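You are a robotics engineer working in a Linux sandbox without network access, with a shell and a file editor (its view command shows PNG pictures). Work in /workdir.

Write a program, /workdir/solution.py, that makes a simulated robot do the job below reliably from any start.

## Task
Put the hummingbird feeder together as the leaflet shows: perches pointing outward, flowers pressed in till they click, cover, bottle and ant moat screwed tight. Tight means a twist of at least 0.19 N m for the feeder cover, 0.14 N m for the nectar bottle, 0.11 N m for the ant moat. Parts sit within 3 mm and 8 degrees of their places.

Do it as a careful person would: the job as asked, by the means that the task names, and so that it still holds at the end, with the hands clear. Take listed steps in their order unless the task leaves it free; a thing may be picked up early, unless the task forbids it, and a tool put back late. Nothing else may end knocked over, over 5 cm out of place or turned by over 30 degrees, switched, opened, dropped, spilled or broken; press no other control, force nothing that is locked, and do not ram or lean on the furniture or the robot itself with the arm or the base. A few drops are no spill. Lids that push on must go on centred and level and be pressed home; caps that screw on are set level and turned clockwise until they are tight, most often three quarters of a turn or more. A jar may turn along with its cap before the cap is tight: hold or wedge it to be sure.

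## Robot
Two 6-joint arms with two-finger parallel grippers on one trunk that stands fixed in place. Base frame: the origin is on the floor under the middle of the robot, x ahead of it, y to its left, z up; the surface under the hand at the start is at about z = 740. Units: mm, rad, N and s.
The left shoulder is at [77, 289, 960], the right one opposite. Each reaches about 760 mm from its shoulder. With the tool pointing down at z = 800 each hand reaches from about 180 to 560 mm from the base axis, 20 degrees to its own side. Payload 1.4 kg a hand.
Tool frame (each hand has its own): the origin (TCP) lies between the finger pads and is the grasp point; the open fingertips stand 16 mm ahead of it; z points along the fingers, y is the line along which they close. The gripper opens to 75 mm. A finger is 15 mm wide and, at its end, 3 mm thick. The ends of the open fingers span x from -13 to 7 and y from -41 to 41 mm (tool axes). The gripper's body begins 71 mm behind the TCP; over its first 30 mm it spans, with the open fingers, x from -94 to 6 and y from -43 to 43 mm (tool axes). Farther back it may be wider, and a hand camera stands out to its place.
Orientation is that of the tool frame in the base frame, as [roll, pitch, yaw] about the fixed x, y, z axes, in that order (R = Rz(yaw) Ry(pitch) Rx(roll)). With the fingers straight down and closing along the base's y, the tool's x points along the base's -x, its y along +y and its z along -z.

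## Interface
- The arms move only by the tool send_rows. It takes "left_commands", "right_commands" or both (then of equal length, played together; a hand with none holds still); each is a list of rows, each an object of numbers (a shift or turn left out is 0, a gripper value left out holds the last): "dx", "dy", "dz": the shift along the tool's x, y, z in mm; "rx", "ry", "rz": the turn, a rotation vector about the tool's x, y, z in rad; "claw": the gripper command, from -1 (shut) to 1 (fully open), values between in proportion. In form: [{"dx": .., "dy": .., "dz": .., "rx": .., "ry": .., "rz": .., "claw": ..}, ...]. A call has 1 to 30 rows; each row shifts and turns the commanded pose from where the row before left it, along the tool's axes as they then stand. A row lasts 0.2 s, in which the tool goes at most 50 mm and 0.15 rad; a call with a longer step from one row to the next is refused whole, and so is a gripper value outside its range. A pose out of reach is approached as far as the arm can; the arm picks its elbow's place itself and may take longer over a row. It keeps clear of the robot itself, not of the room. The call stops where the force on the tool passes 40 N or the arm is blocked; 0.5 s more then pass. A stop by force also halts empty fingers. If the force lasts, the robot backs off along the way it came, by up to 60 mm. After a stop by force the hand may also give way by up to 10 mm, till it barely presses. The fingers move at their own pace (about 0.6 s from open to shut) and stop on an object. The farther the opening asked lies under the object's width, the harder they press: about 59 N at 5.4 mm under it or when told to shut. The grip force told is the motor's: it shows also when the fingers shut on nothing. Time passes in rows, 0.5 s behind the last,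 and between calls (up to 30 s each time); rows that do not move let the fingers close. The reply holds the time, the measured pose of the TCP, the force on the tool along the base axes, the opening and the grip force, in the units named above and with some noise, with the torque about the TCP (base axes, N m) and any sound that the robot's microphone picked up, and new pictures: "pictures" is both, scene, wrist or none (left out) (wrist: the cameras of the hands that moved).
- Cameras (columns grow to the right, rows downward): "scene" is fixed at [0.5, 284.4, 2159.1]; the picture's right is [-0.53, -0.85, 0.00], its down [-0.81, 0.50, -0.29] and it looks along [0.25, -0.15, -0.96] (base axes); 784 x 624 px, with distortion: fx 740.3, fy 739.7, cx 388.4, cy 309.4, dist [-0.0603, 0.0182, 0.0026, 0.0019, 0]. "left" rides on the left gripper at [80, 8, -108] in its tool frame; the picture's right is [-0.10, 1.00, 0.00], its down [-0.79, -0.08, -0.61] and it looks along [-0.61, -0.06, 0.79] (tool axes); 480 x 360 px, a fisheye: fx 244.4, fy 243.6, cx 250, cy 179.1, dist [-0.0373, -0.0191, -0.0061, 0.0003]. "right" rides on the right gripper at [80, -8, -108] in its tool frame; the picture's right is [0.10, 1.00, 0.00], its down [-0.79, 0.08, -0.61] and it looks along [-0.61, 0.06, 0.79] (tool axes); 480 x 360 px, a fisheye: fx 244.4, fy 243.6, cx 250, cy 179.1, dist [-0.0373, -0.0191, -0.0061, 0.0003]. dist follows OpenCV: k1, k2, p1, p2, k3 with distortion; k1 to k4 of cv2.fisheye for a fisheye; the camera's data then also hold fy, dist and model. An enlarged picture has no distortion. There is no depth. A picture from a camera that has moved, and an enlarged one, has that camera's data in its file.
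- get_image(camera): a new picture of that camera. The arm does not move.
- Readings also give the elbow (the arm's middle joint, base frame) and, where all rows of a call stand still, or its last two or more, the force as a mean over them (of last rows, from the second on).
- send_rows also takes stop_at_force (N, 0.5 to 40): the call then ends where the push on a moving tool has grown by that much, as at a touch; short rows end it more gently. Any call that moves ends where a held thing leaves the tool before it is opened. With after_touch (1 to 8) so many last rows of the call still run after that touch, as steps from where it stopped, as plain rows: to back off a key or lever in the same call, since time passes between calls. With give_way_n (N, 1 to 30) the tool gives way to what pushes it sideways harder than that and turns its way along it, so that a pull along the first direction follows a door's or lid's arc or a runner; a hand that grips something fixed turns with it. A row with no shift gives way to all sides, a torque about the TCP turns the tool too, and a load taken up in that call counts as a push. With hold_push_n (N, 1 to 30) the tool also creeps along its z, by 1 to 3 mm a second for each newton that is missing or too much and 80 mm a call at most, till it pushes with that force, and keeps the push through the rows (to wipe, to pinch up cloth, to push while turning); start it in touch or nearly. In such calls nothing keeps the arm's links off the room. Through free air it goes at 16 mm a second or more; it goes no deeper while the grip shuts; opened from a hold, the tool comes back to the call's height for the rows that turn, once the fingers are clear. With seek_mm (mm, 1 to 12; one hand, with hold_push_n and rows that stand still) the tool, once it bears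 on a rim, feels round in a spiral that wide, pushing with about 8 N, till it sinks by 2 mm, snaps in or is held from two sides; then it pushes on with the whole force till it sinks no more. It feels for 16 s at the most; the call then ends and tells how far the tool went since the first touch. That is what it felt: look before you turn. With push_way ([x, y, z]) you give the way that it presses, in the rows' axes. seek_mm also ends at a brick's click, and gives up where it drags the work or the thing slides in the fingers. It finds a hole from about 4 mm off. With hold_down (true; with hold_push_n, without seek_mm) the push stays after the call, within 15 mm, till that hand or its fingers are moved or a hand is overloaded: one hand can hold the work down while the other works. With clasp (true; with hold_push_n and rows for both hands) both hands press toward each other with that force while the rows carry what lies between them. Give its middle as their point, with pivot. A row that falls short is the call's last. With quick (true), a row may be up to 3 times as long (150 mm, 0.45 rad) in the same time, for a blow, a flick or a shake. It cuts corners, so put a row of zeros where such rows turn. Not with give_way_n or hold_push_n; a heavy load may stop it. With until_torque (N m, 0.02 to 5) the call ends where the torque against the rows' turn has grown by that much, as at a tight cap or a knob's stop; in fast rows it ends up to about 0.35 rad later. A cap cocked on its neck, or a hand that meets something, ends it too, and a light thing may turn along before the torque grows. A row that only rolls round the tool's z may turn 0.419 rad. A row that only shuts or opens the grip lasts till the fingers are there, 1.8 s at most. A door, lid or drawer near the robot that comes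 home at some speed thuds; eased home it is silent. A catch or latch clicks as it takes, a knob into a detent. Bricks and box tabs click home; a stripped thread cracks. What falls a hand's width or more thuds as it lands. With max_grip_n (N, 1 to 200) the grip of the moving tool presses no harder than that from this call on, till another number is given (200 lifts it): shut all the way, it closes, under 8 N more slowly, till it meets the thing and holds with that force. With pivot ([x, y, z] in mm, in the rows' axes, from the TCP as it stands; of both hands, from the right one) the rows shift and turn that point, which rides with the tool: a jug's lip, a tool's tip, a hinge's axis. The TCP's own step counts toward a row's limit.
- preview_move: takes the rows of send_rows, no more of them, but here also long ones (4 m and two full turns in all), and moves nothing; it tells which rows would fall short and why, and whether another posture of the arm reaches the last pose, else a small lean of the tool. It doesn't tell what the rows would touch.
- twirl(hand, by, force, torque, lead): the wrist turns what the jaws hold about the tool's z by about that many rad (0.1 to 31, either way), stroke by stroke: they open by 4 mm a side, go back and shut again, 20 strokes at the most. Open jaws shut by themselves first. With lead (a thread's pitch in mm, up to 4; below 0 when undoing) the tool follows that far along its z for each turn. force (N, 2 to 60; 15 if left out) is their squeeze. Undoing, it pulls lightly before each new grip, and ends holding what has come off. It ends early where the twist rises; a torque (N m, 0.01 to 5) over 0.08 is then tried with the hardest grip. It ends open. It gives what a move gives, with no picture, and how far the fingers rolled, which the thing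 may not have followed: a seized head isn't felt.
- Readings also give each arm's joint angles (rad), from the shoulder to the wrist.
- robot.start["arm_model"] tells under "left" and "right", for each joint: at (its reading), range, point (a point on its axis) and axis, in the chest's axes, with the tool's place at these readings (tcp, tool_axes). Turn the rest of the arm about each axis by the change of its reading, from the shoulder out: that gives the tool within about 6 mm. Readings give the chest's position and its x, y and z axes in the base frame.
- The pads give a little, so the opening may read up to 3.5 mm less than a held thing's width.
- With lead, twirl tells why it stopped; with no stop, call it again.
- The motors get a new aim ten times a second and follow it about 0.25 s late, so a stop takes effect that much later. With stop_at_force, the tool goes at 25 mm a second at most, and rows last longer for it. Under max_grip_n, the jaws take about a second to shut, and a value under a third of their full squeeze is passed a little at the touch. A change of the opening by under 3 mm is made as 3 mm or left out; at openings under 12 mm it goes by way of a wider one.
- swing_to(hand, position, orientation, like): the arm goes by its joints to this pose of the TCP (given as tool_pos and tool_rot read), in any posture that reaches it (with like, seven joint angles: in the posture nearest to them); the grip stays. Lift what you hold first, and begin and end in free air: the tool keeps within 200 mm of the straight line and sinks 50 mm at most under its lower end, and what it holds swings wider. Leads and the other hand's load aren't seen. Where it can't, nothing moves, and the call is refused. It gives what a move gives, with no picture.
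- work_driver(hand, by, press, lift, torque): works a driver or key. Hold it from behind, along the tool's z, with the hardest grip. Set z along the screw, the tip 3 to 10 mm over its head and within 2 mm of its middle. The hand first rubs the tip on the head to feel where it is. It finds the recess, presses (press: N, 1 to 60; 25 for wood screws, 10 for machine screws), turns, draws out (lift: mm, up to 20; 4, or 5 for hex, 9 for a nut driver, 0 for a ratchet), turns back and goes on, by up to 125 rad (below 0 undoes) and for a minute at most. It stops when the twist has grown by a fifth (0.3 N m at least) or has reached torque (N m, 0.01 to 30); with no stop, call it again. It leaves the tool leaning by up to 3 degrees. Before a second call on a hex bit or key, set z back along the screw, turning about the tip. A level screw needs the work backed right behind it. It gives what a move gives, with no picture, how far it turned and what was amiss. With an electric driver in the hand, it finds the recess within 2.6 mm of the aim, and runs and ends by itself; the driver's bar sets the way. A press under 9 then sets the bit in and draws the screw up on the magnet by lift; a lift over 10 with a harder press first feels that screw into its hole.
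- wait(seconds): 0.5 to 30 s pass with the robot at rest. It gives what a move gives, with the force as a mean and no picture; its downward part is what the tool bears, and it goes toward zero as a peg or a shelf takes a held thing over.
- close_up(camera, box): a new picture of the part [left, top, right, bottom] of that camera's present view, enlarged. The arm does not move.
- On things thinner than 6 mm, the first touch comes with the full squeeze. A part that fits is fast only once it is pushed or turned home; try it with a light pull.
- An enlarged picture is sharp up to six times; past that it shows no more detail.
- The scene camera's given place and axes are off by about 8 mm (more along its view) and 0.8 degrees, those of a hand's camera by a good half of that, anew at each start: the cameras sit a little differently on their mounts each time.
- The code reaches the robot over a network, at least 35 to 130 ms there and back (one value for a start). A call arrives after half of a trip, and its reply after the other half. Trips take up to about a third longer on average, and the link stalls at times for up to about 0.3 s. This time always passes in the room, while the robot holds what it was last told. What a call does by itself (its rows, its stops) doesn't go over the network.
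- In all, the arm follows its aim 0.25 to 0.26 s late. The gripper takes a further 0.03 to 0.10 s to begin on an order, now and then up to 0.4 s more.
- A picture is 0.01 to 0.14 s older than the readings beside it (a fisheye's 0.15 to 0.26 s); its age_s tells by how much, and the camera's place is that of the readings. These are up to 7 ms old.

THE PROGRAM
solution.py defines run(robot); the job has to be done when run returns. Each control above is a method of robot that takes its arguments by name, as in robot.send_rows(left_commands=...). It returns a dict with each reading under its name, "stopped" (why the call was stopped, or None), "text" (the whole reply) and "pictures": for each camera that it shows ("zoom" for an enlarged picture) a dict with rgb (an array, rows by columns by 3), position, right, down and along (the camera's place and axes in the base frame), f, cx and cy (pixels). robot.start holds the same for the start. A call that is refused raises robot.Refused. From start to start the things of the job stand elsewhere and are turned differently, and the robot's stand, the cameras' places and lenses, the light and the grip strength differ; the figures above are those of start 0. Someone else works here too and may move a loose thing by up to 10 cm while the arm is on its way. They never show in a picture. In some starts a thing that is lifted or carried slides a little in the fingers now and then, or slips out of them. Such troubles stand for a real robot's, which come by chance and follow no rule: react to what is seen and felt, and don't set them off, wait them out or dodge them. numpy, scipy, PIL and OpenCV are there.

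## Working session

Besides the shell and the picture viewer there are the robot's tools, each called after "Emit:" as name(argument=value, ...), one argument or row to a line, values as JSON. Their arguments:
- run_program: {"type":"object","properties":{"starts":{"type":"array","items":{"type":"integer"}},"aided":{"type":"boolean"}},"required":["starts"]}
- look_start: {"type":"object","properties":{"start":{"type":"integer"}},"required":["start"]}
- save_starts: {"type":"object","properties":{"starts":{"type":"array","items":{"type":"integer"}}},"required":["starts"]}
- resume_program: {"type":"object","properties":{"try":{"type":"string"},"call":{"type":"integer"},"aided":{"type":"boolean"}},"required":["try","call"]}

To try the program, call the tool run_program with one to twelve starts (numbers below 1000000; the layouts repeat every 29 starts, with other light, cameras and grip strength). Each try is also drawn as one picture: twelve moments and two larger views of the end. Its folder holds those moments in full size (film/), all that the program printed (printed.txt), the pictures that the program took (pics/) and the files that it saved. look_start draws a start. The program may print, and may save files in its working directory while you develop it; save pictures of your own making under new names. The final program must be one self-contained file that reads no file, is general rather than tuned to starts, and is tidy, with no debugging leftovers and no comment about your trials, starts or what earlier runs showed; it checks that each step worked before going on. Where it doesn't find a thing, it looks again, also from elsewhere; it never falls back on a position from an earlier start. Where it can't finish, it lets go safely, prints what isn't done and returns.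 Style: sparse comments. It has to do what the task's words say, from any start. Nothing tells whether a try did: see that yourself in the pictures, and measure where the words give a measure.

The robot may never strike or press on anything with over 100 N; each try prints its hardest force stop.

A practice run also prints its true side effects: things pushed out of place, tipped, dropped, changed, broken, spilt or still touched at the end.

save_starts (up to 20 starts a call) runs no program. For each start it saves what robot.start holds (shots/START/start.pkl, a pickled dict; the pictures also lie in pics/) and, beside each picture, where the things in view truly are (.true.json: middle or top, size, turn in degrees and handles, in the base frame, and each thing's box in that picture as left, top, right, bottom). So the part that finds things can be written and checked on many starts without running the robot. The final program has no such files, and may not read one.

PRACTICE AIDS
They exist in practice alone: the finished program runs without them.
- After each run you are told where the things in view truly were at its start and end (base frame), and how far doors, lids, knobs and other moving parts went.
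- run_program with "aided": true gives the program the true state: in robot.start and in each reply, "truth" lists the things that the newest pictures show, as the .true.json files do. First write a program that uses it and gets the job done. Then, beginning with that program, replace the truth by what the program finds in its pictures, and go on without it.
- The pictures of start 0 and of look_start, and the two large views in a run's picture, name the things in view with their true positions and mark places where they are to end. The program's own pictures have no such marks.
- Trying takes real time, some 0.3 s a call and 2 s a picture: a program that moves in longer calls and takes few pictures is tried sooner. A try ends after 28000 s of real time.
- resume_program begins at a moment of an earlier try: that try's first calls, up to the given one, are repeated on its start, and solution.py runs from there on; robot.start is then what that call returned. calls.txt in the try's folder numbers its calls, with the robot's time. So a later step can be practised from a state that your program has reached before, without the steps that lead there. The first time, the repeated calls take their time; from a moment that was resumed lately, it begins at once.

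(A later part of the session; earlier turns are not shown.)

```bash
cd /workdir/dev; cat src/f_room.py
```

```text
# ---------------------------------------------------------------- the room

def turns(tilts, step, spins=(0,), top=360):
    return [turn(Z, yaw) @ turn(Y, lean) @ turn(Z, spin) for lean in tilts
            for yaw in (np.arange(0, top, step) if lean % 180 else [0]) for spin in spins]


FLAT = (BASIN, COVER, BOARD, BLOCK)
PERCH_REST = 27.0
LIKELY = {BASIN: turns([0], 0, range(0, 72, 6)), COVER: turns([0], 0, range(0, 72, 12)),
          BOARD: turns([0], 0, range(0, 180, 6)), BLOCK: turns([0], 0, range(0, 180, 9)),
          PERCH: [turn(Z, yaw) @ turn(Y, pitch) @ turn(X, roll) for yaw in range(0, 360, 10)
                  for pitch, roll in ((PERCH_REST, 0), (0, 0), (-16, 73), (-16, -73), (5, 180))],
          FLOWER: turns((0, 22, 45, 68, 90, 124, 150, 180), 20, (0, 24, 48)),
          BOTTLE: turns((0, 90), 5), MOAT: turns((0, 80, 100), 12, range(0, 180, 45))}
USUAL_TILT = {BASIN: 0, COVER: 0, BOARD: 0, BLOCK: 0, PERCH: PERCH_REST, FLOWER: 0, BOTTLE: 90, MOAT: 90}
ANY_WAY, ALL_ROUND = turns(range(0, 181, 20), 20, range(0, 360, 24)), turns([0], 0, range(0, 360, 6))
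AREAS = {BASIN: (3000, 24000), COVER: (3000, 20000), BOARD: (7000, 48000), BLOCK: (2000, 14000),
         PERCH: (110, 1500), FLOWER: (110, 1200), MOAT: (450, 3600), BOTTLE: (150, 9000)}
SLIDES = np.array([(x, 0, z, 0, pitch, 0) for x, z in ((0, 0), (4, 0), (-4, 0), (0, 4), (0, -4)) for pitch in (-12, 0, 12)])
FLIPS = {shape: shift(z=waist) @ turn(X, 180) @ shift(z=-waist) for shape, waist in ((BOTTLE, 95.4), (FLOWER, 1.3))}
CHEST = Convex(box((0, 171), (-425, 425), (700, 880)))


class Room:
    """What is known of the things on the table, and how to look at them and move among them."""

    def __init__(self, robot):
        self.robot, self.estimate = robot, Estimate()
        self.arms = [Arm(robot, side, self.estimate) for side in SIDE]
        data = robot.start['pictures']['scene']
        self.scene = Camera(self.estimate, 'scene', data, None, given_pose(data), variance(6, 6, 12, 0.7, 0.7, 0.7))
        shapes = [BASIN, COVER, BOARD, BLOCK, BOTTLE, MOAT] + [PERCH] * 5 + [FLOWER] * 5
        self.things = [Thing(self.estimate, shape) for shape in shapes]
        self.footprints, self.hints = [], []
        self.basin, self.cover, self.board, self.block, self.bottle, self.moat = self.things[:6]

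    def known(self, *without):
        return [thing for thing in self.things if thing.known and self.root(thing).known and thing not in without]

    def holder(self, thing):
        return next((arm for arm in self.arms if arm.load is thing), None)

    def other(self, arm):
        return self.arms[arm is self.arms[0]]

    # Pictures

    def snap(self, camera, box=None):
        if box is None:
            data = self.robot.get_image(camera=camera.name)['pictures'][camera.name]
        else:
            data = self.robot.close_up(camera=camera.name, box=box)['pictures']['zoom']
        return Picture(data, camera, camera.balance)

    def zoom(self, camera, points, margin):
        """An enlarged picture that shows these points with a margin around them."""
        lens, seen = camera.lens, moved(inverse(camera.pose()), points)
        pixels, rim_width = lens.pixels(seen), (30 * lens.fisheye, 0)
        low, high = np.clip([pixels.min(0), pixels.max(0)], 0, lens.size)
        scale = lens.focal[0] / norm(seen).mean()
        side = np.clip((high - low).max() + 2 * margin * scale, max(lens.size[0] / 7, 87 * scale), 300)
        corner = np.clip((low + high - side) / 2, rim_width, lens.size - rim_width - side)
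        return self.snap(camera, [int(v) for v in (*corner, *(corner + side))])

    def around(self, camera, *without):
        view = inverse(camera.pose())
        return ([(thing.shape, view @ thing.pose()) for thing in self.known(*without)]
                + [(gripper(arm.opening), view @ arm.pose()) for arm in self.arms])

    def find_fingers(self, arm):
        """Finds where the camera truly sits on its hand, from the open fingers in its picture."""
        shape = Shape('fingers', 'black', fingers(arm.opening, ((0, 3), (2, 4)), 0))
        roots = Shape('roots', 'black', fingers(arm.opening + 1, ((3, 5), (4, 7))))
        picture = self.zoom(arm.camera, moved(arm.pose(), shape.corners[shape.corners[:, 2] > -15]), 22)
        poses = [inverse(MOUNT[arm.side]) @ shift(x, y, z) for x in (-5, 5) for y in (-5, 5) for z in (-5, 5)]
        spread = variance(6, 6, 6, 0.2, 0.2, 0.2)
        best = max((Match(shape, picture, pose, spread, [(roots, pose)], 30) for pose in poses),
                   key=lambda match: match.merit)
        best = Match(shape, picture, frame(poses[0][:3, :3], best.pose[:3, 3]), spread, [(roots, best.pose)], 8)
        print('fingers', arm.side, round(best.score, 2), best.merit, untwist(inverse(best.pose) @ inverse(MOUNT[arm.side])))  # DEV
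        if best.score > 0.7:
            arm.camera.local = inverse(best.pose)
        return best.score > 0.7

    def doubt(self, thing, slack):
        """Covariance for a thing that may have been pushed by about slack."""
        if thing.shape in FLAT and thing.parent is None:
            return variance(slack, slack, 0, 0, 0, slack)
        return variance(slack, slack, slack, 2 * slack, 2 * slack, 2 * slack)

    def root(self, thing):
        return self.root(thing.parent) if isinstance(thing.parent, Thing) else thing

    def parts(self, thing):
        return [part for part in self.things if part is not thing and self.root(part) is thing]

    def accept(self, camera, thing, match):
        for slack in (0, 2, 10):
            self.estimate.loosen(self.root(thing), self.doubt(self.root(thing), slack))
            news, surprise = self.estimate.weigh(camera, thing, match)
            if surprise < 35:
                break
        self.last = surprise, slack, match.score, match.merit  # DEV
        self.estimate.update(*news)

    def track(self, picture, thing, thorough=True):
        """Refines a thing's pose from a picture: True if it shows about where expected, None if it may, else False."""
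        pose, _, spread = self.estimate.expect(picture.camera, thing)
        spread = 4 * spread + variance(1, 1, 1, 1, 1, 1)
        scale = picture.focal[0] / norm(pose[:3, 3])
        reach = np.clip(scale * np.sqrt(np.trace(spread[:3, :3])), 6, 26)
        others = self.around(picture.camera, thing)
        self.last = 'hidden' and 0  # DEV
        if pose[2, 3] < 30 or len(outline(thing.shape, pose, picture, others)[0]) < 22:
            return None
        match = Match(thing.shape, picture, pose, spread, others, reach)
        wide, in_hand = variance(3, 3, 3, 6, 6, 6), thorough and self.holder(thing)
        for good, slides in ((0.78, SLIDES), (0.5, SLIDES * (3, 1, 3, 1, 0.5, 1)), (0.5, SLIDES * (2, 1, 2, 1, 2.2, 1))):
            if in_hand and match.score < good:
                hand = pose @ inverse(thing.local)
                slid = max((Match(thing.shape, picture, hand @ twist(slide) @ thing.local, wide, others, 26) for slide in slides),
                           key=lambda match: match.merit)
                match = slid if slid.score > match.score + 0.1 and slid.merit > match.merit + 6 else match
        if thorough and thing.shape in FLIPS and self.root(thing) is thing:
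            flipped = Match(thing.shape, picture, match.pose @ FLIPS[thing.shape], wide, others, 10)
            if flipped.merit > match.merit + 10 and flipped.score > 0.7:
                print('   flipped', thing.shape.name, match.merit, flipped.merit)  # DEV
                thing.hang(thing.parent, picture.camera.pose() @ flipped.pose, wide)
                match = flipped
        self.last = match.score, match.merit  # DEV
        needed = 0.45 if in_hand else 0.55 if thing.parent else 0.65 if thing.shape.rings else 0.73
        if match.score < needed or match.hits < 22:
            return None if match.score > 0.42 else False
        self.accept(picture.camera, thing, match)
        return True

    def floors(self, thing, eye, place):
        """Heights of the surfaces that a thing may lie on, if it is seen towards a place."""
        floors = [TABLE]
        for other in self.known() if thing.shape not in FLAT else ():
            pose, core = other.pose(), other.shape.core
            if other.shape in FLAT and core.entry(moved(inverse(pose), eye), (place - eye)[None] @ pose[:3, :3])[0] < np.inf:
                floors.append(pose[2, 3] + core.high[2])
        return floors

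    def recognise(self, picture, thing, place, lenience=0.0, ways=None):
        """The best match of a loose thing near a place, searched over the ways that it may lie."""
        shape, eye, parts = thing.shape, picture.camera.pose(), self.parts(thing)
        whole = shape.carrying([(part.shape, inverse(thing.pose()) @ part.pose(), part.fitted) for part in parts])
        others, last = self.around(picture.camera, thing, *parts), inverse(eye) @ thing.pose()
        spread = variance(20, 20, 20, 2, 2, 10) if shape in FLAT else variance(20, 20, 20, 12, 12, 12)

        def unmoved(match):
            return thing.known and shape not in FLAT and alike(shape.nearest(match.pose, last), last)

        def worth(match):
            return match.merit - 4 * (abs(tilt(eye @ match.pose) - USUAL_TILT[shape]) > 6) + 12 * unmoved(match)

        matches = [Match(whole, picture, last, spread, others, 12)] if thing.known else []
        for floor in self.floors(thing, eye[:3, 3], place):
            poses = []
            for way in ways or (ALL_ROUND if parts else LIKELY[shape]):
                pose = shape.resting(way, place, floor)
                rise = (moved(pose, shape.centre)[2] - place[2]) / (eye[2, 3] - place[2])
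                poses.append(inverse(eye) @ shift(*(rise * (eye[:3, 3] - place))[:2]) @ pose)
            poses = [pose for pose in poses if moved(pose, shape.centre)[2] > 40]
            matches += search(whole, picture, poses, spread, others) if poses else []
        if not matches:
            return None
        best = max(matches, key=worth)
        if shape in FLIPS:
            best = max(best, Match(whole, picture, best.pose @ FLIPS[shape], spread, others, 10), key=worth)
        if (thing.known or parts) and best.score > 0.5:
            twins = shape.nearest(best.pose, last) @ shape.symmetries[:None if parts else 1]
            matches = [Match(whole, picture, pose, spread, others, 3) for pose in twins]
            best = max(matches, key=lambda match: match.merit + 8 * (match is matches[0]))
        foot = moved(eye @ best.pose, shape.corners)[:, 2].min() - TABLE
        doubt = 12 + 0.04 * norm(best.pose[:3, 3])
        self.last = best.score, best.merit, foot  # DEV
        needed = 0.6 if parts else 0.65 if shape.rings or unmoved(best) else 0.75 - lenience
        if best.score > needed and best.merit > 20 - 80 * lenience and -doubt < foot < doubt + 35 * (shape not in FLAT):
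            return best

    def adopt(self, camera, thing, match):
        """Takes a match as the thing's pose, afresh unless it agrees with what was known."""
        pose = camera.pose() @ match.pose
        afresh = not thing.known or self.estimate.weigh(camera, thing, match)[1] > 60
        if afresh:
            if thing.shape in FLAT:
                self.lay(thing, pose, 50, 30)
            else:
                thing.hang(None, pose, variance(50, 50, 50, 30, 30, 30))
            thing.known = True
        self.accept(camera, thing, match)
        if afresh and thing.shape not in FLAT:
            self.rest(thing, camera)

    def lay(self, thing, pose, slack, swing):
        thing.hang(None, shift(z=TABLE - pose[2, 3]) @ levelled(pose), variance(slack, slack, 0.2, 0.05, 0.05, swing))

    def turned(self, picture, thing):
        """Finds how a part has turned on its seat."""
        pose, others = inverse(picture.camera.pose()) @ thing.pose(), self.around(picture.camera, thing)
        best = max((Match(thing.shape, picture, pose @ turn(Z, angle), variance(1, 1, 2, 1, 1, 6), others, 14)
                    for angle in range(-36, 36, 8)), key=lambda match: match.merit)
        thing.local = thing.local @ turn(Z, untwist(inverse(pose) @ best.pose)[5])
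        self.track(picture, thing)

    def rest(self, thing, camera):
        """A loose thing lies on the table, unless it is seen against something that could bear it."""
        eye, place = camera.pose()[:3, 3], thing.middle()
        height = place[2] - thing.corners()[:, 2].min()
        places = eye + np.outer((TABLE + height + np.array([0, 25]) - eye[2]) / (place - eye)[2], place - eye)
        for other in self.known():
            corners = moved(inverse(other.pose()), places) * (1, 1, 0) + (0, 0, 5)
            if other.shape in FLAT and other.shape.pieces[0].distance(corners, 20) < 10:
                return self.estimate.ground(thing, TABLE + 10, 8)
        self.estimate.ground(thing, TABLE, 0.7)

    def spots(self, picture, thing):
        """Places where a wide picture has the thing's colour and nothing known accounts for it."""
        shape, eye = thing.shape, picture.camera.pose()
        taken = np.zeros(picture.size[::-1], np.uint8)
        for other, pose in self.around(picture.camera, thing):
            if other.colour == shape.colour:
                picture.paint(other.pieces, pose, taken)
        mask = picture.colour('ring' if shape.rings else shape.colour)[1].astype(np.uint8)
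        mask &= 1 - cv2.dilate(taken, np.ones((9, 9)))
        if shape.rings:
            _, labels, stats, _ = cv2.connectedComponentsWithStats(mask)
            mask &= stats[labels, 2:4].max(-1) >= 12
            span = 45 * picture.focal[0] / (eye[2, 3] - TABLE)
            mask = cv2.morphologyEx(mask, cv2.MORPH_CLOSE, np.ones((int(span) | 1,) * 2))
        _, _, stats, centres = cv2.connectedComponentsWithStats(mask)
        places = []
        for area, centre in zip(stats[1:, cv2.CC_STAT_AREA], centres[1:]):
            ray = eye[:3, :3] @ picture.ray(centre) if area > 12 else np.zeros(3)
            if ray[2] < -0.4:
                run = (TABLE + min(shape.centre[2], 28) + 4 - eye[2, 3]) / ray[2]
                if AREAS[shape][0] < area * (run / picture.focal[0]) ** 2 < AREAS[shape][1]:
                    places.append(eye[:3, 3] + run * ray)
        return places

    def reach_of(self, place):
        return min(norm(place[:2] - arm.shoulder[:2, 3]) for arm in self.arms)

    def discover(self, wide, things, lenience=0.0, limit=3):
        """Looks closely where a wide picture may show things."""
        failed = []
        for thing in things:
            places = [place for place in self.spots(wide, thing) if self.reach_of(place) < 790 and place[0] > 170
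                      and not any(shape is thing.shape and norm(place - spot) < 8 for shape, spot in failed)]
            for place in sorted(places, key=self.reach_of)[:limit]:
                picture = self.zoom(wide.camera, place[None], thing.shape.radius * 1.25 + 12)
                match = self.recognise(picture, thing, place, lenience)
                if not match and wide.camera.arm and thing.shape in (PERCH, FLOWER, MOAT):
                    match = self.recognise(picture, thing, place, lenience, ANY_WAY)
                print('   discover', wide.camera.name, thing.shape.name, place.round(), np.round(self.last, 2), bool(match))  # DEV
                if match:
                    self.adopt(wide.camera, thing, match)
                    break
                failed.append((thing.shape, place))
        self.hints += failed

    def scan(self, things):
        """Searches the view of the scene camera; the pale bottle shows only in enlarged tiles."""
        self.discover(self.snap(self.scene), [thing for thing in things if thing is not self.bottle])
        tiles = np.array([(x, y, TABLE + 40) for x in (370, 620) for y in (-500, -250, 0, 250, 500)], float)
        for place in sorted(tiles, key=lambda place: norm(place - (520, -250, TABLE))):
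            if self.bottle in things and not self.bottle.known:
                self.discover(self.zoom(self.scene, place[None], 175), [self.bottle])

    def look(self, arm, thing, points=None, margin=6):
        """Takes a close picture of a thing, or of points near it, and refines its pose."""
        spread = self.estimate.expect(arm.camera, thing)[2]
        margin += min(50, 2 * np.sqrt(np.trace(spread[:3, :3])))
        picture = self.zoom(arm.camera, thing.corners() if points is None else points, margin)
        if arm.load not in (None, thing):
            self.estimate.loosen(arm.load, variance(0.15, 0.15, 0.15, *[9 / arm.load.shape.radius] * 3))
            self.track(picture, arm.load, thorough=False)
        seen = self.track(picture, thing)
        if thing is self.basin and self.cover.fitted:
            seen = max(seen, self.track(picture, self.cover), key=[None, False, True].index)
        if not seen and thing.parent is None:
            match = self.recognise(picture, thing, thing.middle())
            if match:
                self.adopt(arm.camera, thing, match)
                seen = True
        print('   look', self.robot.n, arm.side, thing.shape.name, seen, np.round(self.last, 2), thing.middle().round(1), tilt(thing.pose()).round(1))  # DEV
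        return seen

    def look_around(self, arm, thing):
        """Refines the poses of the things that lie close to one."""
        place = thing.middle()
        for other in self.known(thing, *self.parts(thing)):
            near = norm(moved(other.pose(), other.shape.surface) - place).min() < thing.shape.radius + 22
            if near and other.parent is None:
                self.track(self.zoom(arm.camera, place[None], thing.shape.radius + 60), other)
                print('   around', other.shape.name, np.round(self.last, 2))  # DEV

    # Room to move

    def ground(self):
        """Axes and bounds of the rectangle around all places where things were found: that much is table."""
        yaw = np.degrees(np.arctan2(*self.board.pose()[1::-1, 0])) if self.board.known else 0
        axes = turn(Z, 45 - (yaw + 45) % 90)[:2, :2]
        points = np.vstack(self.footprints)[:, :2] @ axes.T
        return axes, points.min(0), points.max(0)

    def obstacles(self, arm, *without, parked=False):
        """Points on all that the arm may meet, the large solids, balls that fill the other arm, and the leaflet's least x."""
        other, things = self.other(arm), self.known(arm.load, *without)
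        if not self.basin.known and self.parts(self.basin):
            things += [self.basin, *self.parts(self.basin)]
        pose = self.home(other) if parked else other.pose()
        points = [moved(thing.pose(), thing.shape.surface) for thing in things] + [moved(pose, gripper(other.opening).surface)]
        solids = [(thing.shape.core, inverse(thing.pose())) for thing in things if thing.shape.radius > 50]
        back = max([620] + [corners[:, 0].max() for corners in self.footprints])
        return np.vstack(points), solids, other.body(other.solve(pose)[0]), back

    def clearance(self, arm, pose, opening, obstacles, load=None, limit=25.0):
        """The least distance from the hand at a pose, and from a load (shape, pose in the hand), to anything."""
        points, solids, balls, back = obstacles
        hand = gripper(opening)
        corners, body = moved(pose, hand.corners), arm.body(arm.solve(pose)[0])
        least = min(CHEST.distance(moved(pose, hand.surface), limit), corners[:, 2].min() - TABLE, body[:, 2].min() - 45 - TABLE,
                    (back + 35 + 0.2 * (corners[:, 2] - TABLE) - corners[:, 0]).min(),
                    norm(balls[:, None] - body).min() - 100, norm(balls[:, None] - corners).min() - 60,
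                    *(solid.distance(moved(local, corners), limit) for solid, local in solids))
        high = points[points[:, 2] > body[-12:, 2].min() - 45 - limit]
        least = min(least, norm(high[:, None] - body[-12:]).min(initial=np.inf) - 45)
        for shape, place in [(hand, pose)] + ([(load[0], pose @ load[1])] if load else []):
            near = moved(inverse(place), points[np.square(points - moved(place, shape.centre)) @ np.ones(3) < (shape.radius + limit) ** 2])
            least = min([least] + [piece.distance(near, limit) for piece in shape.pieces])
        return least

    def raised(self, arm, pose, height):
        """A pose higher up, leaning or drawn in as far as the arm's reach demands."""
        inward = unit(arm.shoulder[:2, 3] - pose[:2, 3])
        for pull, lean in ((0, 0), (0, 8), (0, -8), (0.3, 0), (0, 16), (0, -16), (0.3, 16), (0.7, 0), (0.7, 25), (1.2, 0), (1.2, 35)):
            tipped = twist(np.array([0, 0, 0, -inward[1], inward[0], 0]) * lean) @ pose
            via = frame(tipped[:3, :3], pose[:3, 3] + (*(pull * height * inward), height))
            if arm.solve(via)[1] > 2:
                return via
        return self.raised(arm, pose, height - 20) if height > 20 else pose

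    def route(self, arm, goal, opening):
        """Tool poses from here to a goal: the lowest of some arches that stays clear, or else a detour."""
        obstacles, start = self.obstacles(arm), arm.pose()
        load = (arm.load.shape, arm.load.local) if arm.load else None
        width = max(opening, arm.opening)

        def room(pose):
            foot = moved(pose @ load[1], load[0].corners)[:, 2].min() - TABLE if load else np.inf
            return min(foot, self.clearance(arm, pose, width, obstacles, load))

        def detours():
            low, chance = min(start[2, 3], goal[2, 3]), np.random.default_rng(0)
            arches = []
            for height in (0, 25, 55, 90, 130, 180, 240, 300):
                arches.append([self.raised(arm, pose, max(0, low + height - pose[2, 3])) for pose in (start, goal)])
                yield arches[-1]
            for first, last in arches[::2]:
                yield first, self.home(arm), last
            for first, last in arches * 25:
                middle = arm.true_pose(arm.solve(np.array([first, last]))[0].mean(0) + chance.normal(0, 22, 6))
                if best[0] < -3 and arm.solve(middle)[1] > 4:
                    yield first, middle, last

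        ends, best = (room(start), room(goal)), (-np.inf, None)
        for vias in detours():
            path = self.sweep(arm, [start, *vias, goal], 22.0 if load else 32.0)
            spare = np.inf
            for pose in path:
                needed = min(16, *(0.6 * min(end, 15) - 1 + 0.2 * gap(pose, place)[0]
                                   for end, place in zip(ends, (start, goal))))
                spare = min(spare, room(pose) - needed)
                if spare < min(0, best[0]):
                    break
            if spare >= 0:
                return path
            best = max(best, (spare, path), key=lambda pair: pair[0])
        if best[0] < -8:
            raise NoWay('no clear way was found')
        return best[1]

    def sweep(self, arm, poses, pace):
        """Steps through poses by the joints, slowing down at each."""
        path = []
        for a, b in zip(poses, poses[1:]):
            first, last = arm.solve(a)[0], arm.solve(b)[0]
            fine = arm.true_pose(np.linspace(first, last, 11))
            steps = np.array([gap(c, d) for c, d in zip(fine, fine[1:])]).max(0) * 10
            count = int(np.ceil(max(steps[0] / pace, steps[1] / 6.5) - 0.01))
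            if count:
                strides = np.minimum(np.minimum(np.arange(count + 2), np.arange(count + 2)[::-1]), 2) + 1
                path += list(arm.true_pose(first + np.outer(np.cumsum(strides) / strides.sum(), last - first)))
        return path or poses[-1:]

    def travel(self, arm, goal, opening=None):
        arm.go(self.route(arm, goal, arm.opening if opening is None else opening), opening)
        if gap(arm.pose(), goal)[0] > 8:
            arm.go(arm.straight(goal))

    def home(self, arm):
        return pointing_down((270, 470 * SIDE[arm.side], 985), 35 * SIDE[arm.side], 10)

    def viewpoints(self, arm, place, distances, floor, leans=(-15, 0, 15, 30), yaws=(-60, -30, 0, 30, 60), rolls=(-40, 0, 40)):
        """Tool poses that show a place in the free part of the camera's picture."""
        heading = np.degrees(np.arctan2(*(place[:2] - arm.shoulder[:2, 3])[::-1]))
        sight = turn(X, 18)[:3, 2]
        poses = []
        for distance, yaw, lean, roll in itertools.product(distances, yaws, leans, rolls):
            pose = pointing_down((0, 0, 0), heading + yaw, lean, roll)
            poses.append(shift(*(place - moved(pose @ arm.camera.local, distance * sight))) @ pose)
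        poses = np.array(poses)
        return poses[(arm.solve(poses)[1] > 8) & (poses[:, 2, 3] > floor) & (poses[:, 0, 3] > 190)]

    def hidden(self, arm, poses, points, *without):
        """The share of the points that is hidden from an arm's camera at each of some tool poses."""
        other, eyes = self.other(arm), (poses @ arm.camera.local)[:, :3, 3]
        screens = [(thing.shape, thing.pose()) for thing in self.known(*without)] + [(gripper(other.opening), other.pose())]
        blocked = np.zeros((len(points), len(eyes)), bool)
        for row, point in zip(blocked, points):
            row |= (norm(np.cross(other.body()[:, None] - point, unit(eyes - point))) < 50).any(0)
            for piece in gripper(arm.opening).pieces:
                row |= piece.entry(arm.camera.local[:3, 3], np.einsum('ni,nij->nj', point - eyes, poses[:, :3, :3])) < 1
            for shape, pose in screens:
                for piece in shape.pieces:
                    row |= piece.entry(moved(inverse(pose), point), (eyes - point) @ pose[:3, :3]) < 1
        return blocked.mean(0)
```

```bash
cd /workdir/dev; cat src/i_feeder.py
```

```text
# ---------------------------------------------------------------- assembly

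# Heights of a part on the one that takes it: at the first touch, at rest, and home.
HEIGHTS = {COVER: (27.4, 24.8, 20.65), PERCH: (LUG_TOP + PEG, LUG_TOP, LUG_TOP), FLOWER: (COVER_FACE + STEM, COVER_FACE, COVER_FACE),
           BOTTLE: (SOCKET_TOP, 20.7, 12.3), MOAT: (173.4, 166.8, 162.6)}
PLACES = {PERCH: [turn(Z, angle) @ shift(LUG_RADIUS) for angle in FIFTHS],
          FLOWER: [turn(Z, angle) @ shift(PORT_RADIUS) for angle in FIFTHS]}
SEARCH = [np.eye(4)] * 4 + [shift(*moved(turn(Z, 137 * i), (radius, 0, 0))) for i, radius in enumerate(np.linspace(0.9, 1.7, 5))]
# The push while screwing. The feeder turns on the table at about 0.025 N m for each newton, well over tight.
PUSH = {COVER: 20, BOTTLE: 15, MOAT: 12}
TURN_GRIP = {COVER: (33, 36.8, 55), BOTTLE: (123, 55.4, 75), MOAT: (30.5, 44.2, 64)}


class Builder(Handler):
    def parent(self, thing):
        room = self.room
        return {COVER: room.basin, PERCH: room.basin, FLOWER: room.cover, BOTTLE: room.cover, MOAT: room.bottle}[thing.shape]

    def need(self, *things):
        strayed, self.strayed = self.strayed, []
        self.search([*things, *strayed])
        self.search(things, lenience=0.12)
        for thing in things:
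            if not thing.known:
                raise Unfinished(f'a {thing.shape.name} was not found')

    def loose(self):
        room = self.room
        return [thing for thing in room.known(room.basin, room.board, room.block) if thing.parent is None]

    def apart(self, things, place):
        """How near things come to the feeder's axis on its way to a place."""
        points = [moved(thing.pose(), thing.shape.surface)[:, :2] for thing in things]
        return cKDTree(np.vstack([*points, (0, 0)])).query(self.planner.way(place))[0].min(0)

    def site(self):
        """Where to build: one hand must get straight above the tall feeder, and the other must reach its side."""
        room = self.room
        places, _, inside = self.planner.free_places()
        here = room.basin.pose()[:2, 3]
        stay = norm(places - here).argmin()
        places[stay] = here
        free = self.apart([thing for thing in (room.board, room.block) if thing.known], places)
        cost = 0.08 * np.clip(130 - free, 0, None) + 0.1 * np.clip(65 - inside, 0, None) + 1.5
        cost[(free < 98) | (inside < 28)] += 100
        cost[stay] -= 1.5
        if room.parts(room.basin):
            cost += np.minimum(norm(places - here), 1.5) + 0.02 * norm(places - here)
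        for thing in self.loose():
            toll = 25.0 if thing in self.troubled and thing.failures > 3 else 3.0 if thing is room.bottle else 1.0
            cost += toll * (self.apart([thing], places) < feeder_radius(thing))
        totals = []
        for arm in room.arms:
            offsets = places - arm.shoulder[:2, 3]
            tools = turn(Z, np.degrees(np.arctan2(offsets[:, 1], offsets[:, 0])) + [[0], [50]]) @ turn(Y, 174)
            tools[..., :2, 3], tools[..., 2, 3] = places, [[TABLE + 40], [TABLE + 235]]
            spare = arm.solve(tools)[1].min(0)
            across = norm(places - room.other(arm).shoulder[:2, 3])
            totals.append(cost + 15 / np.maximum(spare, 0.5) + 0.025 * np.clip(across - 450, 0, None) + 100 * (across > 660))
        return places[np.min(totals, 0).argmin()]

    def settle(self):
        """Sees that the basin stands on a good site with room around it."""
        room, basin, planner = self.room, self.room.basin, self.planner

        def in_the_way():
            return [thing for thing in self.loose() if self.apart([thing], planner.reserved) < feeder_radius(thing) - 8]

        self.need(basin)
        if (planner.reserved is None or norm(basin.pose()[:2, 3] - planner.reserved) > 25
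                or any(thing in self.troubled and thing.failures > 3 for thing in in_the_way())):
            planner.reserved = self.site()
            print('site', planner.reserved, basin.pose()[:2, 3])  # DEV
        place = planner.reserved
        for thing in in_the_way():
            self.empty_hands()
            self.carry(thing)
        if norm(basin.pose()[:2, 3] - place) > 25 or basin.parent:
            self.empty_hands(basin)
            if room.parts(basin):
                self.slide(place)
            else:
                self.carry(basin, [(shift(*place, TABLE) @ turn(Z, yaw), 0) for yaw in range(0, 72, 12)])

    def slide(self, place):
        """Moves the half-built feeder over the table."""
        room, basin = self.room, self.room.basin
        handle = room.bottle if room.bottle.parent is room.cover else room.cover
        arm, grip, tool = self.planner.drag(handle, shift(*(place - basin.pose()[:2, 3])))
        if self.grasp(arm, handle, grip, tool):
            start, goal = arm.pose(), shift(*(place - basin.pose()[:2, 3])) @ arm.pose()
            arm.line(goal, 5.0)
            arm.approach(goal, goal, 3.0, 1)
            arm.grip(grip.opening)
            room.lay(basin, shift(*(arm.pose() - start)[:2, 3]) @ basin.pose(), 4, 8)
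            arm.line(arm.pose() @ shift(z=-45))
            self.refind(arm)

    def refind(self, arm):
        """Finds the feeder anew, however it has turned."""
        room, basin = self.room, self.room.basin
        match = room.recognise(room.zoom(arm.camera, basin.corners(), 22), basin, basin.middle())
        print('   refind', self.robot.n, np.round(room.last, 2))  # DEV
        if not match:
            self.lose(basin)
            raise Setback('the feeder is not where it was')
        room.adopt(arm.camera, basin, match)

    def over(self, thing, seat):
        return inverse(self.parent(thing).pose() @ seat) @ thing.pose()

    def height(self, arm, seat):
        """Of the held part over its seat, allowing for how the arm bends."""
        return self.over(arm.load, seat)[2, 3] + 0.1 * max(arm.lift() - 2, 0)

    def see_seat(self, arm, seat, eyes):
        """Looks at the held part and its seat with the cameras of some arms: whether the seat shows."""
        room, thing = self.room, arm.load
        base = room.bottle if thing is room.moat else room.basin
        around = (self.parent(thing).pose() @ seat)[None, :3, 3], 55 if thing.shape in PLACES else 80
        verdicts = []
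        for eye in eyes:
            verdicts.append(room.look(eye, base, *around * (base is room.basin)))
            if eye is not arm:
                room.look(eye, thing)
        if base is room.bottle and True not in verdicts:
            verdicts = [room.look(eye, room.basin) for eye in eyes]
        if False in verdicts and True not in verdicts:
            self.lose(room.basin)
            raise Setback('the feeder is not where it was')
        return True in verdicts

    def watch(self, arm, seat):
        """Has the other hand look at the held part and its seat from two sides, and stay; gives the arms that can see."""
        room, thing, helper = self.room, arm.load, self.room.other(arm)
        outlines = [(45, HEIGHTS[thing.shape][1] - 15), (12, HEIGHTS[thing.shape][0] + 20)]
        points, eyes = moved(self.parent(thing).pose() @ seat, lathe(outlines, 6)), [arm]
        seen = [self.sight(arm, thing)]
        for _ in self.views(2, helper, points, (230, 290, 350, 410), thing, self.parent(thing),
                            leans=range(0, 76, 15), yaws=range(-90, 91, 30), rolls=(-80, -40, 0, 40, 80)):
            eyes = [arm, helper]
            room.look(helper, room.bottle if thing is room.moat else room.basin)
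            seen.append(room.look(helper, thing))
        return eyes, any(seen)

    def line_up(self, arm, seat, height, eyes):
        """Brings the held part to a height over its seat, looking after each move."""
        room, thing, sightings = self.room, arm.load, []

        def aim():
            sightings.append(self.see_seat(arm, seat, eyes))
            print('      over', self.robot.n, untwist(inverse(shift(z=height)) @ self.over(thing, seat)))  # DEV
            return self.parent(thing).pose() @ seat @ shift(z=height) @ inverse(thing.local)

        self.sight(arm, thing)
        goal = aim()
        outward = (goal[:3, 3] - room.basin.pose()[:3, 3]) * (1, 1, 0) * 0.08 * (thing.shape is PERCH)
        if not alike(goal, arm.pose(), 40) or arm.approach(goal, shift(*outward) @ shift(z=11) @ goal, 0.5, 9, aim) > 4.5:
            raise Setback(f'the {thing.shape.name} could not be lined up')
        if not any(sightings) and not room.track(room.zoom(room.scene, room.basin.corners(), 20), room.basin):
            self.lose(room.basin)
            raise Setback('the feeder does not show')

    def misjudged(self, arm, seat, touch):
        """A part that has missed its hole stands at a known height, which tells the camera's error of distance."""
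        self.sight(arm, arm.load)
        self.see_seat(arm, seat, [arm])
        place = self.over(arm.load, seat)[:3, 3]
        ray = unit(place - (inverse(self.parent(arm.load).pose() @ seat) @ arm.camera.pose())[:3, 3])
        print('   misjudged', self.robot.n, place - (0, 0, touch), ray)  # DEV
        return ray * np.clip((place[2] - touch) / min(ray[2], -0.5), -4, 4)

    def vacant(self, shape):
        taken = [part.local[:2, 3] for part in self.room.parts(self.room.basin) if part.shape is shape]
        return [place for place in PLACES.get(shape, [np.eye(4)]) if all(norm(place[:2, 3] - at) > 10 for at in taken)]

    def seats(self, thing):
        return [(self.parent(thing).pose() @ place @ shift(z=HEIGHTS[thing.shape][1]), 0) for place in self.vacant(thing.shape)]

    def set_in(self, thing):
        """Takes a part to a free place on the feeder and lowers it till it rests there."""
        touch, rest, _ = HEIGHTS[thing.shape]
        arm, tool = self.fetch(thing, self.seats(thing))
        seat = inverse(self.parent(thing).pose()) @ tool @ thing.local @ shift(z=-rest)
        self.planner.tried = arm, tool
        self.park(self.room.other(arm))
        self.room.travel(arm, shift(z=touch - rest + 18) @ tool)
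        errors, eyes = [], [arm]
        for count, aside in enumerate(SEARCH):
            if count == (0 if thing.shape in (BOTTLE, MOAT) else 2):
                errors, (eyes, seen) = [], self.watch(arm, seat)
                self.planner.tried = arm, tool
                if not seen and thing.failures < 4:
                    self.park(self.room.other(arm))
                    self.empty_hands()
                    raise Setback(f'the {thing.shape.name} does not show in the hand')
            aimed = seat @ shift(*np.mean(errors[-3:] or [(0, 0, 0)], 0)) @ aside
            self.line_up(arm, aimed, touch + 4, eyes)
            if self.lower(arm, aimed):
                self.park(self.room.other(arm))
                return arm, aimed
            if len(eyes) == 1 and abs(self.height(arm, aimed) - touch) < 3.5:
                errors.append(self.misjudged(arm, seat, touch))
            arm.go(arm.straight(shift(z=touch + 12 - self.height(arm, aimed)) @ arm.pose()))
        raise Setback(f'the {thing.shape.name} did not go in')

    def lower(self, arm, seat):
        """Lowers the held part in two steps: whether it has gone into its seat."""
        touch, rest, _ = HEIGHTS[arm.load.shape]
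        arm.sounds = ''
        for goal, limit in ((touch - 5.5, touch - 2.6), (rest - 1.5, (touch + rest) / 2)):
            arm.go(arm.straight(shift(z=min(0, goal - self.height(arm, seat))) @ arm.pose(), 2.0))
            print('   down', self.robot.n, self.height(arm, seat).round(1), round(max(limit, rest + 1.3), 1), arm.reply[arm.side + '_wrist_force'], arm.sounds)  # DEV
            if self.height(arm, seat) > max(limit, rest + 1.3) and not arm.sounds:
                arm.push(3, 4)
                print('   nudged', self.robot.n, self.height(arm, seat).round(1), arm.sounds)  # DEV
                if self.height(arm, seat) > max(limit, rest + 1.3) and not arm.sounds:
                    return False
            if arm.sounds:
                break
        return True

    def let_go(self, arm, height):
        """Leaves the held part on the seat that it is nearest to."""
        thing = arm.load
        arm.push(1)
        self.release(arm)
        parent, pose = self.parent(thing), self.over(thing, np.eye(4))
        seat = min(PLACES.get(thing.shape, [np.eye(4)]), key=lambda place: gap(place, pose)[0])
        rotation = seat if thing.shape is PERCH else levelled(pose)
        thing.hang(parent, parent.pose() @ frame(rotation[:3, :3], seat[:3, 3]) @ shift(z=height), variance(0.5, 0.5, 1, 1, 1, 3))

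    def insert(self, thing):
        """Puts in a perch, or a flower, which has to click."""
        arm, seat = self.set_in(thing)
        home = HEIGHTS[thing.shape][2]
        for force in (12, 20, 30, 30) if thing.shape is FLOWER else (8,):
            if not arm.sounds:
                arm.push(force)
        height = self.height(arm, seat)
        print('   pushed', self.robot.n, (height - home).round(1), arm.sounds)  # DEV
        if height > home + (2 if thing.shape is FLOWER else 5) and not arm.sounds:
            raise Setback(f'the {thing.shape.name} did not go home')
        self.let_go(arm, home)
        arm.line(arm.pose() @ shift(z=-40))
        if not self.check(arm, thing):
            raise Setback(f'the {thing.shape.name} does not sit right')

    def check(self, arm, thing):
        """Counts a perch or flower as fitted if it is seen to sit where it belongs."""
        self.sight(arm, self.room.basin)
        seen, parent = self.sight(arm, thing), self.parent(thing)
        homes = [place @ shift(z=HEIGHTS[thing.shape][2]) for place in PLACES[thing.shape]]
        pose = self.over(thing, np.eye(4))
        home = min(homes, key=lambda home: gap(home, pose)[0])
        distance, angle = gap(home, pose)[0], gap(home, pose)[1] if thing.shape is PERCH else tilt(pose)
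        print('   check', thing.shape.name, seen, untwist(inverse(home) @ pose))  # DEV
        if distance > 2.8 or angle > 8 or not seen:
            thing.hang(None, thing.pose(), variance(2, 2, 2, 4, 4, 4))
            return False
        thing.hang(parent, thing.pose(), variance(0.5, 0.5, 1, 1, 1, 3))
        thing.fitted = True
        return True

    def inspect(self, thing):
        """Looks at a perch or flower that seems to be in its place, though it was not seen to go there."""
        self.empty_hands()
        arm = self.nearest_arm(thing.middle())
        views = self.views(2, arm, thing.middle()[None], (190, 240, 300), thing)
        return any(self.check(arm, thing) for _ in views) or self.check(arm, thing)

    def arc(self, arm, thing, lean):
        """The longest run of free tool poses, clockwise round a part, relative to its foot."""
        height, _, opening = TURN_GRIP[thing.shape]
        ring = turn(Z, -np.arange(0, 360, 7.5)) @ shift(z=height) @ turn(Y, 180 - lean) @ shift(x=1.5)
        tools, obstacles = shift(*thing.pose()[:3, 3]) @ ring, self.room.obstacles(arm, thing, parked=True)
        spare = np.minimum(arm.solve(tools)[1], arm.solve(shift(z=13) @ tools)[1])
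        free = [room > 3 and self.room.clearance(arm, tool, opening, obstacles) > 2 for room, tool in zip(spare, tools)]
        runs = [list(run) for good, run in itertools.groupby(range(2 * len(ring)), lambda i: free[i % len(ring)]) if good]
        return ring[np.array(max(runs, key=len, default=[]), int)[:30] % len(ring)]

    def circling(self, thing, ring):
        """The poses of a ring where the part now stands."""
        height = np.array([0, 0, TURN_GRIP[thing.shape][0]])
        return shift(*(moved(thing.pose(), height) - height)) @ ring

    def hover(self, thing):
        """Brings the hand that can turn a part farthest over it: that arm and its ring."""
        arcs = []
        for lean in (0, 12, 24):
            if all(len(ring) < 22 for _, ring in arcs):
                arcs += [(arm, self.arc(arm, thing, lean)) for arm in self.room.arms]
        arm, ring = max(arcs, key=lambda pair: len(pair[1]))
        if len(ring) < 9:
            self.planner.reserved = None
            self.settle()
            raise Setback(f'no hand could turn the {thing.shape.name}')
        self.empty_hands()
        self.park(self.room.other(arm))
        start = self.circling(thing, ring)[0]
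        self.room.travel(arm, self.room.raised(arm, start, 64 if thing.shape is BOTTLE else 34), TURN_GRIP[thing.shape][2])
        self.sight(arm, self.room.basin)
        goal = self.room.raised(arm, self.circling(thing, ring)[0], 17)
        if gap(goal, start)[0] > 45:
            raise Setback('the feeder was moved')
        if thing.shape is BOTTLE:
            self.room.travel(arm, self.room.raised(arm, self.circling(thing, ring)[0], 34))
        arm.approach(goal, shift(z=10) @ goal, tries=1)
        return arm, ring

    def stroke(self, arm, thing, ring, angle, push, **limit):
        """Turns a part clockwise while pressing on it: whether the torque ended that, and how far the hand went."""
        room, grip = self.room, Grip(None, *TURN_GRIP[thing.shape][1:], 0, 'main')

        def progress():
            return int(np.argmin([gap(arm.pose(), tool)[1] for tool in ring]))

        if progress():
            arm.go(shift(z=5) @ self.circling(thing, ring)[progress()::-1])
        self.sight(arm, room.basin)
        if thing is not room.cover:
            room.look(arm, thing)
        path = self.circling(thing, ring)[:int(round(angle / 7.5)) + 1]
        if gap(path[0], arm.pose())[0] > 30:
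            raise Setback('the feeder was moved')
        arm.approach(path[0], shift(z=12) @ path[0], 1.0, 3)
        self.close_on(arm, thing, grip)
        held = inverse(arm.pose()) @ thing.pose()
        arm.push(push, 4)
        stopped = arm.follow(arm.pose() @ inverse(path[0]) @ path[1:], rest=0, hold_push_n=push, push_way=arm.down(), **limit)
        torque = arm.reply[arm.side + '_moment'][2]  # DEV
        arm.push(1, 4)
        pose = arm.pose() @ held
        arm.grip(grip.opening)
        if thing.fitted:
            room.basin.local = room.basin.local @ turn(Z, -7.5 * progress())
        self.refind(arm)
        if not thing.fitted:
            pose, parent = inverse(thing.parent.pose()) @ pose, thing.parent
            height = max(pose[2, 3], HEIGHTS[thing.shape][2])
            thing.hang(parent, parent.pose() @ frame(levelled(pose)[:3, :3], (0, 0, height)), variance(0.4, 0.4, 1.5, 0.5, 0.5, 5))
        print('   stroke', self.robot.n, progress() * 7.5, bool(stopped), 'Mz', torque, 'height', thing.local[2, 3].round(1), room.basin.pose()[:2, 3], arm.sounds)  # DEV
        return bool(stopped), 7.5 * progress()

    def screw(self, thing):
        """Turns a part till the whole feeder, pressed on to the table, turns along."""
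        room, push = self.room, PUSH[thing.shape]
        arm, ring = self.hover(thing)
        testing = False
        for _ in range(24):
            before = room.basin.pose()
            if testing:
                stopped, _ = self.stroke(arm, thing, ring, 30, push)
            else:
                stopped, _ = self.stroke(arm, thing, ring, 360, push, until_torque=push / 70)
            slip = (10 - untwist(inverse(before) @ room.basin.pose())[5]) % 72 - 10
            print('   slip', slip.round(1))  # DEV
            if testing and slip > 9:
                break
            testing = stopped or slip > 8
        else:
            raise Setback(f'the {thing.shape.name} does not get tight')
        if thing is room.cover:
            room.turned(room.zoom(arm.camera, thing.corners(), 8), thing)
        else:
            room.look(arm, thing)
        print('   tight', self.robot.n, untwist(thing.local))  # DEV
        if thing.local[2, 3] > HEIGHTS[thing.shape][2] + 2.8 and thing.failures < 5:
            self.stroke(arm, thing, ring[::-1], 360, push)
            raise Setback(f'the {thing.shape.name} jammed before it was home')
        thing.fitted = True

    def present(self, thing):
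        """Turns the feeder if that brings a vacant place for a part into much easier reach."""
        room, basin = self.room, self.room.basin
        stand, costs = basin.local, {}
        for angle in (0, 35, 70, 110, 150, 190, 240, 290, 330):
            toll = 4.5 * bool(angle) + angle / 150
            if min(costs.values(), default=np.inf) > toll + 2 * REGRIP:
                basin.local = stand @ turn(Z, -angle)
                costs[angle] = toll + self.planner.cheapest(thing, self.seats(thing))[0]
        basin.local, angle = stand, min(costs, key=costs.get)
        print('   present', angle, np.round(list(costs.values()), 1))  # DEV
        if angle:
            arm, ring = self.hover(room.cover)
            for _ in range(4):
                if angle > 12:
                    angle -= self.stroke(arm, room.cover, ring, angle, 4)[1]

    def fit(self):
        """Fits the next part, going on from wherever an earlier attempt ended."""
        room, waiting = self.room, self.unfitted()
        thing = min((part for part in waiting if part.shape is waiting[0].shape),
                    key=lambda part: (not part.parent, part.failures + 1.5 * (not part.known), norm(part.middle() - room.basin.middle())))
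        thing.failures += 1
        self.need(room.basin, thing)
        placed = thing.parent is self.parent(thing)
        if thing.shape in PLACES:
            placed = placed or any(gap(seat, thing.pose())[0] < 8 for seat, _ in self.seats(thing))
            if not room.holder(thing) and placed and self.inspect(thing):
                return
        if thing.parent is not self.parent(thing):
            self.settle()
            self.empty_hands(thing)
            if thing.shape in PLACES:
                if not room.holder(thing):
                    self.present(thing)
                return self.insert(thing)
            arm, seat = self.set_in(thing)
            arm.push(8)
            self.let_go(arm, self.height(arm, seat))
            arm.line(arm.pose() @ shift(z=-12 if tilt(arm.pose()) > 165 else -45))
        self.screw(thing)

    def review(self):
        """Looks the feeder over from both sides; a part that is missing from it counts as not fitted."""
        room, basin = self.room, self.room.basin
        self.need(basin)
        verdicts = {part: [] for part in room.parts(basin)}
        for arm in room.arms:
            for _ in self.views(1, arm, moved(basin.pose(), [(0, 0, 85)]), (300, 370), *verdicts):
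                self.refind(arm)
                picture = room.zoom(arm.camera, np.vstack([part.corners() for part in verdicts]), 5)
                for part in verdicts:
                    verdicts[part].append(room.track(picture, part) or room.look(arm, part))
                self.park(arm)
        print('   review', [(part.shape.name, seen, untwist(part.local)[2:5].round(1)) for part, seen in verdicts.items()])  # DEV
        for part, seen in verdicts.items():
            if part.shape not in PUSH and False in seen and True not in seen:
                self.lose(part)

    def unfitted(self):
        return [thing for shape in HEIGHTS for thing in self.room.things if thing.shape is shape and not thing.fitted]

    def build(self):
        self.attempt(self.survey)
        ck.save(self)  # DEV
        self.assemble()

    def assemble(self):
        for _ in range(3):
            while self.unfitted():
                self.attempt(self.fit)
                ck.save(self)  # DEV
            self.attempt(self.review)
            if not self.unfitted():
                return self.attempt(self.park, *self.room.arms)
        raise Unfinished('parts keep coming off')


def run(robot):
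    builder = Builder(robot)
    try:
        builder.build()
        print('The feeder is put together.')
    except Exception as error:
        if not isinstance(error, Unfinished): raise  # DEV
        builder.give_up()
        print(f'Not finished: {error}. Not fitted:', ', '.join(thing.shape.name for thing in builder.unfitted()) or 'nothing')
```

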